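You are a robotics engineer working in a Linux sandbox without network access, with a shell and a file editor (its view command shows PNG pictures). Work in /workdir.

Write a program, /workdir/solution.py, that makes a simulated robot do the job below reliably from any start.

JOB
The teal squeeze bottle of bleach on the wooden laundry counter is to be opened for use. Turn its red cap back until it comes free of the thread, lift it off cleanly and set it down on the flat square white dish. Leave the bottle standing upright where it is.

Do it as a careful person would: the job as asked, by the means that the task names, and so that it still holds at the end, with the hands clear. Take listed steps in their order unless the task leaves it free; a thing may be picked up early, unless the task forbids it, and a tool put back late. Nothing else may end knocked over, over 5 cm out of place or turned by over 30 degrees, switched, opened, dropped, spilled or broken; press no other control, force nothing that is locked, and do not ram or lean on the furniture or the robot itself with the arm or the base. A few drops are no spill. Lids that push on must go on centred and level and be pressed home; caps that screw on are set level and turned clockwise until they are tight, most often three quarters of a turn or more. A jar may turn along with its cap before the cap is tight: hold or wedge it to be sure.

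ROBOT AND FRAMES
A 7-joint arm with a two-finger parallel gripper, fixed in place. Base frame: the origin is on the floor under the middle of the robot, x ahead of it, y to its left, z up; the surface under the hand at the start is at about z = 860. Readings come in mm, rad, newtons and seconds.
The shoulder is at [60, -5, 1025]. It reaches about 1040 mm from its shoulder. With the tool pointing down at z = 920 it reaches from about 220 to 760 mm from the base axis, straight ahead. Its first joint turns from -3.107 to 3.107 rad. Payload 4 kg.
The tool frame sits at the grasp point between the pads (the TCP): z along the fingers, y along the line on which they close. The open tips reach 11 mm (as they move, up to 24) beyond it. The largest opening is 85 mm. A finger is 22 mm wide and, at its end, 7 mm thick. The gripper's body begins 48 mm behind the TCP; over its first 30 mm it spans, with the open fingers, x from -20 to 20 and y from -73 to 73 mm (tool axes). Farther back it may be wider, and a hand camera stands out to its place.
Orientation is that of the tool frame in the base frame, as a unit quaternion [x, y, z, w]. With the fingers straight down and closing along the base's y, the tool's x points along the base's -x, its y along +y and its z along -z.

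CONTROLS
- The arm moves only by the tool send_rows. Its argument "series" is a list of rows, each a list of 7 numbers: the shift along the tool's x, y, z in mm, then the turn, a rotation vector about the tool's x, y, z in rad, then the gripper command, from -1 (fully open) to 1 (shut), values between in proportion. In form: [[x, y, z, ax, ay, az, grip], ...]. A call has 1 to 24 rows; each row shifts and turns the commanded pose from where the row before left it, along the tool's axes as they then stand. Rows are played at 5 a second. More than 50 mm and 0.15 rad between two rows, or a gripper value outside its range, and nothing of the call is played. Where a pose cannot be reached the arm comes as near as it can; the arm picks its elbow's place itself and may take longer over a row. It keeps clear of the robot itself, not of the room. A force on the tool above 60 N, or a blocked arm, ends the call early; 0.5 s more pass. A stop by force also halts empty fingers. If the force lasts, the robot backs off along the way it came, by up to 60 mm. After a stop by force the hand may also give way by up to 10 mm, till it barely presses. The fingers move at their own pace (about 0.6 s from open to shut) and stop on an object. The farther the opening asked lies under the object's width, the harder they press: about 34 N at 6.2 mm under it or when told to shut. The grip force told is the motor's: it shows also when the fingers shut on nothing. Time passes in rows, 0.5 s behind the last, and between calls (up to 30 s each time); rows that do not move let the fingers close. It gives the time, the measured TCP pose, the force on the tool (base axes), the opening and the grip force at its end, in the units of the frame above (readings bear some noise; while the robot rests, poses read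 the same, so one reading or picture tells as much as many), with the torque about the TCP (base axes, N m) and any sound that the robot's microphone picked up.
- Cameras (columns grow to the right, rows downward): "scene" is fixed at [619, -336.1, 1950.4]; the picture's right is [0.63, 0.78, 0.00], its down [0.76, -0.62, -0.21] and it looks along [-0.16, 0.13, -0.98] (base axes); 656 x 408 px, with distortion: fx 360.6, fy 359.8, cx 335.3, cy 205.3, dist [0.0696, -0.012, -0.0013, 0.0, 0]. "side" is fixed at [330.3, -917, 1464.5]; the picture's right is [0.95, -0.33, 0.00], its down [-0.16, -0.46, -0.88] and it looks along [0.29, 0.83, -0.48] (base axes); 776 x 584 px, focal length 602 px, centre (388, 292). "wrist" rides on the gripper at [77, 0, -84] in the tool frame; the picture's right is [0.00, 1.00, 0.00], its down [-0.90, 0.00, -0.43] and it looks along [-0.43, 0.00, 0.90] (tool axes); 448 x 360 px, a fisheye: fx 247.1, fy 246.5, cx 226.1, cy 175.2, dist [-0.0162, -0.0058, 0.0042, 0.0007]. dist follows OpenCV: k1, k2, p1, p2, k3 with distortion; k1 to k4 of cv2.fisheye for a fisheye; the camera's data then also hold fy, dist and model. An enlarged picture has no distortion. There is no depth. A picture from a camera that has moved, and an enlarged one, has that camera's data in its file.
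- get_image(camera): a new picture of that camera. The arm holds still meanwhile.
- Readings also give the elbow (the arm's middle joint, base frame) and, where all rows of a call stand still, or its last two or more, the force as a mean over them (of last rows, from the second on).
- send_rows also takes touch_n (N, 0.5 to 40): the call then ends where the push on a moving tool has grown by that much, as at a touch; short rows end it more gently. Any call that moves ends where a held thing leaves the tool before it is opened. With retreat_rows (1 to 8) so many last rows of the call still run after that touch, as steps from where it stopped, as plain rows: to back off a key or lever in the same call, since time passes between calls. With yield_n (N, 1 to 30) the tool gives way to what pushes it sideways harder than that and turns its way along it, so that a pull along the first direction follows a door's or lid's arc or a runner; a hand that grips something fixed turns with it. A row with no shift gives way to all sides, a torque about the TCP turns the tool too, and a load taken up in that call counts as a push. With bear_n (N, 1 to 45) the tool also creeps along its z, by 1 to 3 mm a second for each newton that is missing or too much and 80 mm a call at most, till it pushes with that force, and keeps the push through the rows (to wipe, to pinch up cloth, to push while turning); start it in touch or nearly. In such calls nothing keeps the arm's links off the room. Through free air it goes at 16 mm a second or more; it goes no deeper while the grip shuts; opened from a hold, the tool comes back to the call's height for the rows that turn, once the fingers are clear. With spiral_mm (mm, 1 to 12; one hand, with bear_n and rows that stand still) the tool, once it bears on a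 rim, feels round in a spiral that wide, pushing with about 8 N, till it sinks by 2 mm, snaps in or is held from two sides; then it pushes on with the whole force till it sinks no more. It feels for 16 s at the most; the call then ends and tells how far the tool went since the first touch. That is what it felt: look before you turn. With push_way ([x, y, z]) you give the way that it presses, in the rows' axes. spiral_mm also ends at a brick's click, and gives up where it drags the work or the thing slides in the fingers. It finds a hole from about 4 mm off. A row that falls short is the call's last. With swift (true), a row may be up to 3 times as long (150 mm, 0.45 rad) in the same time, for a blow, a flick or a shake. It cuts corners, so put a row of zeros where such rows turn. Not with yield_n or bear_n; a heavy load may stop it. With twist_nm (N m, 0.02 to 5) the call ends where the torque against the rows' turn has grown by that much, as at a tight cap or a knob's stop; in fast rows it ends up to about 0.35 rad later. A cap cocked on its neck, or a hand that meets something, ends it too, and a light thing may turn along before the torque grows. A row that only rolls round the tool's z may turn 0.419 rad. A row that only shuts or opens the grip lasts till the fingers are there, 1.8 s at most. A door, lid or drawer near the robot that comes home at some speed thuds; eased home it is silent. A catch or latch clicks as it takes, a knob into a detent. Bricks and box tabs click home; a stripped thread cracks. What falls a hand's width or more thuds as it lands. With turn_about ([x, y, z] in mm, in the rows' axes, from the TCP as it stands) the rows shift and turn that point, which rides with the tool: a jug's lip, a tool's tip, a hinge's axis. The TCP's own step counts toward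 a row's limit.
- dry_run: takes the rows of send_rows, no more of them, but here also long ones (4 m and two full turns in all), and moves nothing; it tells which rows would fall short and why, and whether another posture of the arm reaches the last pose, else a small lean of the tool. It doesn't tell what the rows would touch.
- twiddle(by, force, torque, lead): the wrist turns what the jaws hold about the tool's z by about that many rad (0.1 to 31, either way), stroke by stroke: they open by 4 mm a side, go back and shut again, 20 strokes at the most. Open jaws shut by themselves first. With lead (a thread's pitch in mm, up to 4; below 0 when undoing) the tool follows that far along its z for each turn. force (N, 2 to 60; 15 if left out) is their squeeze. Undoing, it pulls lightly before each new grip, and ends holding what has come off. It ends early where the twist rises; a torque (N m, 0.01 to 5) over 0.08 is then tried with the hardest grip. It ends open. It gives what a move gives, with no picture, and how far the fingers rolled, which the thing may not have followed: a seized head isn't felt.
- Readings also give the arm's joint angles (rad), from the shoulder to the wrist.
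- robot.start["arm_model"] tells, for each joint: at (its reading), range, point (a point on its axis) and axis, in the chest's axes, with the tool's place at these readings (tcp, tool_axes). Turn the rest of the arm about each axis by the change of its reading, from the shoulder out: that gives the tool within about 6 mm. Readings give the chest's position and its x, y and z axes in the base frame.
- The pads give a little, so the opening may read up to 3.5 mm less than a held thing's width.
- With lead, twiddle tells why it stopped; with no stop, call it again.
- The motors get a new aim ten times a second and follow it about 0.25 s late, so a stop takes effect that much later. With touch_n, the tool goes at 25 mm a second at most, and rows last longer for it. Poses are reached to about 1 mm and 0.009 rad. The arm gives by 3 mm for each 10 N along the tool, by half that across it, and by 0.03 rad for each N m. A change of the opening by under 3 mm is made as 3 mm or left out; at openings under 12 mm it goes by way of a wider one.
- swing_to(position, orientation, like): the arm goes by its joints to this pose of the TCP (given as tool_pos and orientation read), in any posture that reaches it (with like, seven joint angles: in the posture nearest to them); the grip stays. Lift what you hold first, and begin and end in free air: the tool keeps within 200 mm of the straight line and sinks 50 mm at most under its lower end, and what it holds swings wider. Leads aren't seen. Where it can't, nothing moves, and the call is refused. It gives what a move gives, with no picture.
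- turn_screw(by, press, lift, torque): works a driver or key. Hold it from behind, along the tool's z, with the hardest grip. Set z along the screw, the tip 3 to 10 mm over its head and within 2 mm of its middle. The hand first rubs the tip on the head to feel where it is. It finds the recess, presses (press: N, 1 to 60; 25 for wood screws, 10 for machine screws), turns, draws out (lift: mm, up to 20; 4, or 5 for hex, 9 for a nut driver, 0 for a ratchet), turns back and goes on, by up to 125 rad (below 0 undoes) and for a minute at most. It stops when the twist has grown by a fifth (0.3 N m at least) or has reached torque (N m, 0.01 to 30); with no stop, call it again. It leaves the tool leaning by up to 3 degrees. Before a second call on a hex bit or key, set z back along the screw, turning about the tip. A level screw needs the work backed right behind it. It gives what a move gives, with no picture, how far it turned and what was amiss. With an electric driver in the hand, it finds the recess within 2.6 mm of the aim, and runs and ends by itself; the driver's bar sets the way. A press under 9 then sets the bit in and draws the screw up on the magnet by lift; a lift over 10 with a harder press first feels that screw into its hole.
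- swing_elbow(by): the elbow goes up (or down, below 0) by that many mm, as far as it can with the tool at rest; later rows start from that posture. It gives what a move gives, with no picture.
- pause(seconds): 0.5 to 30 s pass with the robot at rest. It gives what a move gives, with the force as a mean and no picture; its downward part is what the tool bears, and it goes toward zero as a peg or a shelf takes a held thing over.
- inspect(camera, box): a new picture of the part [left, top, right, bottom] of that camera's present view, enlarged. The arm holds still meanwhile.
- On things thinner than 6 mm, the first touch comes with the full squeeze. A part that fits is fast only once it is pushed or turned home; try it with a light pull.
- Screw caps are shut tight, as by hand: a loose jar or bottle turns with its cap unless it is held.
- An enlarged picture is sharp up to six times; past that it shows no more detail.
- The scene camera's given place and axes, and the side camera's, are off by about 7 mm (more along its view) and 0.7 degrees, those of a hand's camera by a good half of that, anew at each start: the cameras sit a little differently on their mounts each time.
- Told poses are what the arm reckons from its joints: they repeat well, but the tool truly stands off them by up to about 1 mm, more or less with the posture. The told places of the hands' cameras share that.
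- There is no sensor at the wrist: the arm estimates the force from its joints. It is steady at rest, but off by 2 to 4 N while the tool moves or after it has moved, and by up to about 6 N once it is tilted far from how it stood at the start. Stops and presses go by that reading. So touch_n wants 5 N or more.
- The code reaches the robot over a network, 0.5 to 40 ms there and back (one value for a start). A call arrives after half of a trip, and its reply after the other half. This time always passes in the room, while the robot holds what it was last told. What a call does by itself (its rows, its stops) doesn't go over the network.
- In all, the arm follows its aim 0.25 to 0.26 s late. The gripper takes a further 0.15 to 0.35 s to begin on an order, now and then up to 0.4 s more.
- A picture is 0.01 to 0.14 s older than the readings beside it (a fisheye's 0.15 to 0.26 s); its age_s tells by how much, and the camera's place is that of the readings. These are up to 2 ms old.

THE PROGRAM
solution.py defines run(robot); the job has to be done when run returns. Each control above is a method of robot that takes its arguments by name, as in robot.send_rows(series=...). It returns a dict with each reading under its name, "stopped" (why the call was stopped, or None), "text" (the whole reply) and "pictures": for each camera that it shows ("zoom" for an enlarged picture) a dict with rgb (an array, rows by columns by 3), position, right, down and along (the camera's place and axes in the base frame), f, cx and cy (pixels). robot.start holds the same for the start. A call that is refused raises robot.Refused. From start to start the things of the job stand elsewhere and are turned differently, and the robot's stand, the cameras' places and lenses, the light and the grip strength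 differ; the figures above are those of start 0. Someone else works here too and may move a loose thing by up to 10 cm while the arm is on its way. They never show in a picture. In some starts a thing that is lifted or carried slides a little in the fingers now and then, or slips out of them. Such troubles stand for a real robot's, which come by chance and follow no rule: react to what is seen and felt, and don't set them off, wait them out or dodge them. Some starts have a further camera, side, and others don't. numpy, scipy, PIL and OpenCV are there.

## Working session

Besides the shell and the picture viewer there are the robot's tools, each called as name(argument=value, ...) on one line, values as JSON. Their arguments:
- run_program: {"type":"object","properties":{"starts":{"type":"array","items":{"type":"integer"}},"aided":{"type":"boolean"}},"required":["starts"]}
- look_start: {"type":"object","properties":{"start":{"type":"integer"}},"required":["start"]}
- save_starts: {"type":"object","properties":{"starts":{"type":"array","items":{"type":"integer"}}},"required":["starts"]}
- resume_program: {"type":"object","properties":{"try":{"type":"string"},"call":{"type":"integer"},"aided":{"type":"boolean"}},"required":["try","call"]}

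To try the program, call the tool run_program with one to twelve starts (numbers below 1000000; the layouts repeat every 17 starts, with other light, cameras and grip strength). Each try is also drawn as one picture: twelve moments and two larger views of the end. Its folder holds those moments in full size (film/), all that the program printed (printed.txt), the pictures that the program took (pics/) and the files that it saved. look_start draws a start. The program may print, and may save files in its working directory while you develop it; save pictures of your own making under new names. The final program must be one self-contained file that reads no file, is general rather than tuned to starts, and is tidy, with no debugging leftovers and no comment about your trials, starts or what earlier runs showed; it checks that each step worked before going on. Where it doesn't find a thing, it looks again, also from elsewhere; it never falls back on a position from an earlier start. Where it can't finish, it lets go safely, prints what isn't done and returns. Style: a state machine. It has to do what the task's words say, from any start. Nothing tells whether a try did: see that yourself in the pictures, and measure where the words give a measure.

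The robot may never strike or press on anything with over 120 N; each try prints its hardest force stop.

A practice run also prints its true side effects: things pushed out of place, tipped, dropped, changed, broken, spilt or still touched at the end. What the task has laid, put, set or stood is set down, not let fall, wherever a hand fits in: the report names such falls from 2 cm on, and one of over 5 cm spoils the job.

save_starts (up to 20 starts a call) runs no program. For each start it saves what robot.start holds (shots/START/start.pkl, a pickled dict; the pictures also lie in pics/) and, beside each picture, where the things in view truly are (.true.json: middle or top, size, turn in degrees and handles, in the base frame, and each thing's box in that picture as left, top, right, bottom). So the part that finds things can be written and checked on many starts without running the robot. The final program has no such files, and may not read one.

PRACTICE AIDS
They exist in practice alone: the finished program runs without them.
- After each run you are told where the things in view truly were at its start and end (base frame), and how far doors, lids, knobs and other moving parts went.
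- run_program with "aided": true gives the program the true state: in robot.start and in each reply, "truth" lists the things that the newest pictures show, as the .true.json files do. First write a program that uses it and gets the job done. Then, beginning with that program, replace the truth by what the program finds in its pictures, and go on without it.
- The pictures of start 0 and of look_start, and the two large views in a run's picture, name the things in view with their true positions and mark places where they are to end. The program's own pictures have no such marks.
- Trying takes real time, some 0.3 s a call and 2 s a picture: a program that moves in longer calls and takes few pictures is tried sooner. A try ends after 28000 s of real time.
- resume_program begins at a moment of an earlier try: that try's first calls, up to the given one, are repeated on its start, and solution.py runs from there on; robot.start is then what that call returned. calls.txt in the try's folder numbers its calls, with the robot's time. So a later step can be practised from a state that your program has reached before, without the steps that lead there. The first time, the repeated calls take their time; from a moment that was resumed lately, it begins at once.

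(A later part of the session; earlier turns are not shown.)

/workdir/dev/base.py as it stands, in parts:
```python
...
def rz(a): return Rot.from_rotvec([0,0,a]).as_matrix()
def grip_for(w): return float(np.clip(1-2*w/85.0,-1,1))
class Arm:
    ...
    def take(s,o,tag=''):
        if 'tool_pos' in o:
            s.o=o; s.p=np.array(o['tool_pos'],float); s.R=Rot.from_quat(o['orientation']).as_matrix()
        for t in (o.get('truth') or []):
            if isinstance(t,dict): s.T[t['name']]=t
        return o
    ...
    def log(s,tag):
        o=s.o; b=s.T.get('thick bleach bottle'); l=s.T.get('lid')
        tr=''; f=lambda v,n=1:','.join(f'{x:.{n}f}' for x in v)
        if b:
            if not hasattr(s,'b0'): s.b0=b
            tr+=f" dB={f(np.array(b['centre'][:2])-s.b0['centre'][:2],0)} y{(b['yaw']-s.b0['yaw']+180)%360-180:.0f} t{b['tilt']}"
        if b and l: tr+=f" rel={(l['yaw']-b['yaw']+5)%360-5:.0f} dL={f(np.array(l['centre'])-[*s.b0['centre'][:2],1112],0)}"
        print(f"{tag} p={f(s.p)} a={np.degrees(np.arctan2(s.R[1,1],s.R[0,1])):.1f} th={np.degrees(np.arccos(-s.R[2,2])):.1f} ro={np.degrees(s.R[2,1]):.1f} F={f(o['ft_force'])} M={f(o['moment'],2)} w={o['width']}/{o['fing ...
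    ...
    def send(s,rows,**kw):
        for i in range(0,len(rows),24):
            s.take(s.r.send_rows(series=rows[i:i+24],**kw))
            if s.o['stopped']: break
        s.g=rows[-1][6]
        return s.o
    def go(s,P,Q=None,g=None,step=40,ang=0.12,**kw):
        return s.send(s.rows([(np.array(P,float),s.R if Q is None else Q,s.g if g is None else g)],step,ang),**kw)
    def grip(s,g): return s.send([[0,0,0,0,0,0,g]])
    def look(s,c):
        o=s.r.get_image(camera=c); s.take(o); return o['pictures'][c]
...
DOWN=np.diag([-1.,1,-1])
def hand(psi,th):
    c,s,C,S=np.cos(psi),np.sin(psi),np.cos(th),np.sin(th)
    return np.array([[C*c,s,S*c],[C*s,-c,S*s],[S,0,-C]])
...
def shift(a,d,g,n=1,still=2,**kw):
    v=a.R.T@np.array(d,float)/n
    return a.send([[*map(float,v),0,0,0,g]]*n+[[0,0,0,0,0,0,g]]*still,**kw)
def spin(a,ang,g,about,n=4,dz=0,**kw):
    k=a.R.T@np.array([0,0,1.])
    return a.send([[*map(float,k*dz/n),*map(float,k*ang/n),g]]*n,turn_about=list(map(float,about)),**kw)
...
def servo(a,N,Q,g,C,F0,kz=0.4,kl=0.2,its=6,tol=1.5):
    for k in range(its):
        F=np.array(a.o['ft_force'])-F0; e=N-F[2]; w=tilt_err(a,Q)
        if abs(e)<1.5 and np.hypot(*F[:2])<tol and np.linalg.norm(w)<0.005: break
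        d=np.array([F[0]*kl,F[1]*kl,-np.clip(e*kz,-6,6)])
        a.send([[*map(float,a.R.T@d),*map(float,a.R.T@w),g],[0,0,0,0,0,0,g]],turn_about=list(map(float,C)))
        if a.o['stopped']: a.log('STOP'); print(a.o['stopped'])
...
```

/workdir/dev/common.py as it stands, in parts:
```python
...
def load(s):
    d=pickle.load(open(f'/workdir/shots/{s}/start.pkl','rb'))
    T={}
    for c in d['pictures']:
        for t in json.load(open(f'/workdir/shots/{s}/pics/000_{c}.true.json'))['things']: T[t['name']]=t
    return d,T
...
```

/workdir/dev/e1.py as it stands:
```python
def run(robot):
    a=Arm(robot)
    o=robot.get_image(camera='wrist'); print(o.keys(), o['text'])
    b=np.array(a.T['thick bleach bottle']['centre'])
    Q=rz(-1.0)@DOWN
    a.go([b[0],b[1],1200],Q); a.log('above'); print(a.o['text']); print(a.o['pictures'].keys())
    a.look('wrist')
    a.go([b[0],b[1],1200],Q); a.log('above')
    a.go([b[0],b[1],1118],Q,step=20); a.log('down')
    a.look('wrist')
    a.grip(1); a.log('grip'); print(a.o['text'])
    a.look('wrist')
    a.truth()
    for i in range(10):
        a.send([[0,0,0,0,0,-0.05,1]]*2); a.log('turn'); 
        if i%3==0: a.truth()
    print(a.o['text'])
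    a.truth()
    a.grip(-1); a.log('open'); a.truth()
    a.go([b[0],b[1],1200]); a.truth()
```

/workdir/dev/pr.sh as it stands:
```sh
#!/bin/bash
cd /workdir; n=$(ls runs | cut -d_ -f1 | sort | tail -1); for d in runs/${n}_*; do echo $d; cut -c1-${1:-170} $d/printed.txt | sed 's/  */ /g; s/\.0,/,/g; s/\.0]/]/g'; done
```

```bash
cd /workdir; cat >> dev/base.py <<'EOF'
class Kin:
    def __init__(s,start):
        m=start['arm_model']; o=np.array(start['chest position']); A=np.array(start['chest axes']).T
        s.q0=np.array(m['at']); s.lim=np.array(m['range']); s.pt=np.array(m['point'])@A.T+o; s.ax=np.array(m['axis'])@A.T
        s.ax/=np.linalg.norm(s.ax,axis=1)[:,None]
        s.tcp=A@np.array(m['tcp'])+o; s.R0=Rot.from_matrix(A@np.array(m['tool_axes']).T).as_matrix()
    def fk(s,q):
        R=np.eye(3);t=np.zeros(3);P=[];Ax=[]
        Rs=Rot.from_rotvec(s.ax*(q-s.q0)[:,None]).as_matrix()
        for i in range(7):
            P.append(R@s.pt[i]+t);Ax.append(R@s.ax[i])
            t=t+R@(s.pt[i]-Rs[i]@s.pt[i]);R=R@Rs[i]
        p=R@s.tcp+t;P=np.array(P);Ax=np.array(Ax)
        return p,R@s.R0,np.vstack([np.cross(Ax,p-P).T,Ax.T]),P
    def ik(s,P,Q,q,pref=None,its=60):
        q=np.array(q,float);Wt=np.array([1/300]*3+[1]*3)
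        for i in range(its):
            p,R,J,_=s.fk(q);e=np.r_[P-p,Rot.from_matrix(Q@R.T).as_rotvec()]*Wt;J=J*Wt[:,None]
            Ji=J.T@np.linalg.inv(J@J.T+1e-4*np.eye(6));d=Ji@e
            if i<its-15: d+=0.3*(np.eye(7)-Ji@J)@(-q*np.array([0,0,1,0,0.05,0,0.05]))
            q=np.clip(q+d/max(1,np.abs(d).max()/0.3),s.lim[:,0]+.02,s.lim[:,1]-.02)
        return q,np.linalg.norm(e)
def swing(a,P,Q,like):
    return a.take(a.r.swing_to(position=list(map(float,P)),orientation=list(map(float,Rot.from_matrix(Q).as_quat())),like=list(map(float,like))))
EOF
cd dev; python3 - <<'EOF'
from common import load
from base import *
d,T=load(0);K=Kin(d)
for r in (390,480,640,760,840):
  for th in (90,60,45):
    out=[]
    for dp in (-60,-30,0,30,60):
        Q=hand(np.radians(dp),np.radians(th));P=np.array([60+r,0,1140.])
        best=None
        for j6 in (-1,1):
            q,e=K.ik(P,Q,[0,0.3,0,1.8,0,j6,0])
            if e<0.005 and (best is None): best=q
        out.append('%d:'%dp+(','.join('%.1f'%x for x in best) if best is not None else '--'))
    print(r,th,' | '.join(out))
EOF
```

```text
390 90 -60:0.8,0.5,-0.0,2.1,-1.8,-1.8,0.6 | -30:-- | 0:-- | 30:-- | 60:-0.8,0.5,0.0,2.1,1.8,-1.8,-0.6
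390 60 -60:0.7,0.2,-0.0,1.9,-2.1,-1.5,1.1 | -30:0.7,-0.2,0.0,2.2,-1.9,-1.1,1.3 | 0:0.0,-0.4,0.0,2.4,0.0,0.2,-0.0 | 30:-0.7,-0.2,-0.0,2.2,1.9,-1.1,-1.3 | 60:-0.7,0.2,0.0,1.9,2.1,-1.5,-1.1
390 45 -60:0.6,0.1,-0.0,1.8,-2.3,-1.4,1.3 | -30:0.6,-0.2,0.0,2.0,-2.3,-1.0,1.8 | 0:-0.0,-0.3,0.0,2.1,-0.0,0.6,0.0 | 30:-0.6,-0.2,-0.0,2.0,2.3,-1.0,-1.8 | 60:-0.6,0.1,0.0,1.8,2.3,-1.4,-1.3
480 90 -60:0.7,0.6,-0.0,1.9,-1.7,-1.7,0.7 | -30:0.6,0.3,0.0,2.4,-1.2,-1.4,0.4 | 0:-- | 30:-0.6,0.3,-0.0,2.4,1.2,-1.4,-0.4 | 60:-0.7,0.6,0.0,1.9,1.7,-1.7,-0.7
480 60 -60:0.6,0.3,-0.0,1.7,-2.1,-1.4,1.2 | -30:0.5,0.0,-0.0,2.1,-1.9,-0.9,1.3 | 0:0.0,-0.2,0.0,2.2,-0.0,0.0,0.0 | 30:-0.5,0.0,0.0,2.1,1.9,-0.9,-1.3 | 60:-0.6,0.3,0.0,1.7,2.1,-1.4,-1.2
480 45 -60:0.4,0.3,-0.0,1.5,-2.3,-1.4,1.4 | -30:0.4,0.0,-0.0,1.8,-2.4,-0.9,1.9 | 0:-0.0,-0.1,0.0,1.9,-0.0,0.5,0.0 | 30:-0.4,0.0,0.0,1.8,2.4,-0.9,-1.9 | 60:-0.4,0.3,0.0,1.5,2.3,-1.4,-1.4
640 90 -60:0.5,0.8,-0.0,1.4,-1.5,-1.6,1.0 | -30:0.4,0.5,0.0,2.0,-1.0,-1.2,0.5 | 0:-0.0,0.4,-0.0,2.2,0.0,-1.0,-0.0 | 30:-0.4,0.5,-0.0,2.0,1.0,-1.2,-0.6 | 60:-0.5,0.8,0.0,1.4,1.5,-1.6,-1.0
640 60 -60:0.4,0.6,-0.1,1.2,-2.0,-1.4,1.4 | -30:0.3,0.3,-0.0,1.6,-1.9,-0.8,1.5 | 0:-0.0,0.2,-0.0,1.8,-0.0,0.1,0.0 | 30:-0.3,0.3,0.0,1.6,1.9,-0.8,-1.5 | 60:-0.4,0.6,0.1,1.2,2.0,-1.4,-1.4
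640 45 -60:0.3,0.6,-0.1,1.0,-2.3,-1.5,1.7 | -30:0.2,0.4,-0.1,1.4,-2.4,-0.9,2.0 | 0:-0.0,0.3,-0.0,1.5,-0.0,0.6,0.0 | 30:-0.2,0.4,0.1,1.4,2.4,-0.9,-2.0 | 60:-0.3,0.6,0.1,1.0,2.3,-1.5,-1.7
760 90 -60:0.4,1.0,-0.1,0.8,-1.5,-1.5,1.3 | -30:0.3,0.7,-0.0,1.6,-1.0,-1.0,0.7 | 0:-0.0,0.6,-0.0,1.8,0.0,-0.8,-0.0 | 30:-0.3,0.7,0.0,1.6,1.0,-1.0,-0.7 | 60:-0.4,1.0,0.1,0.8,1.5,-1.5,-1.3
760 60 -60:0.3,1.0,-0.1,0.4,-2.0,-1.5,1.8 | -30:0.2,0.6,-0.1,1.2,-2.0,-0.8,1.7 | 0:-0.0,0.5,-0.0,1.4,-0.0,0.2,0.0 | 30:-0.2,0.6,0.1,1.2,2.0,-0.8,-1.7 | 60:-0.3,1.0,0.1,0.4,2.0,-1.5,-1.8
760 45 -60:-- | -30:0.1,0.7,-0.1,0.9,-2.5,-1.1,2.2 | 0:-0.0,0.6,-0.0,1.1,-0.0,0.7,0.0 | 30:-0.1,0.7,0.1,0.9,2.5,-1.1,-2.2 | 60:--
840 90 -60:-- | -30:0.3,0.9,-0.0,1.2,-1.1,-0.9,0.9 | 0:-0.0,0.7,-0.0,1.5,0.0,-0.7,-0.0 | 30:-0.3,0.9,0.0,1.2,1.1,-0.9,-0.9 | 60:--
840 60 -60:-- | -30:0.2,0.8,-0.1,0.8,-2.1,-0.9,2.0 | 0:-0.0,0.7,-0.0,1.1,-0.0,0.3,0.0 | 30:-0.2,0.8,0.1,0.8,2.1,-0.9,-2.0 | 60:--
840 45 -60:-- | -30:-- | 0:-0.0,0.8,-0.0,0.6,-0.0,0.9,0.0 | 30:-- | 60:--
```

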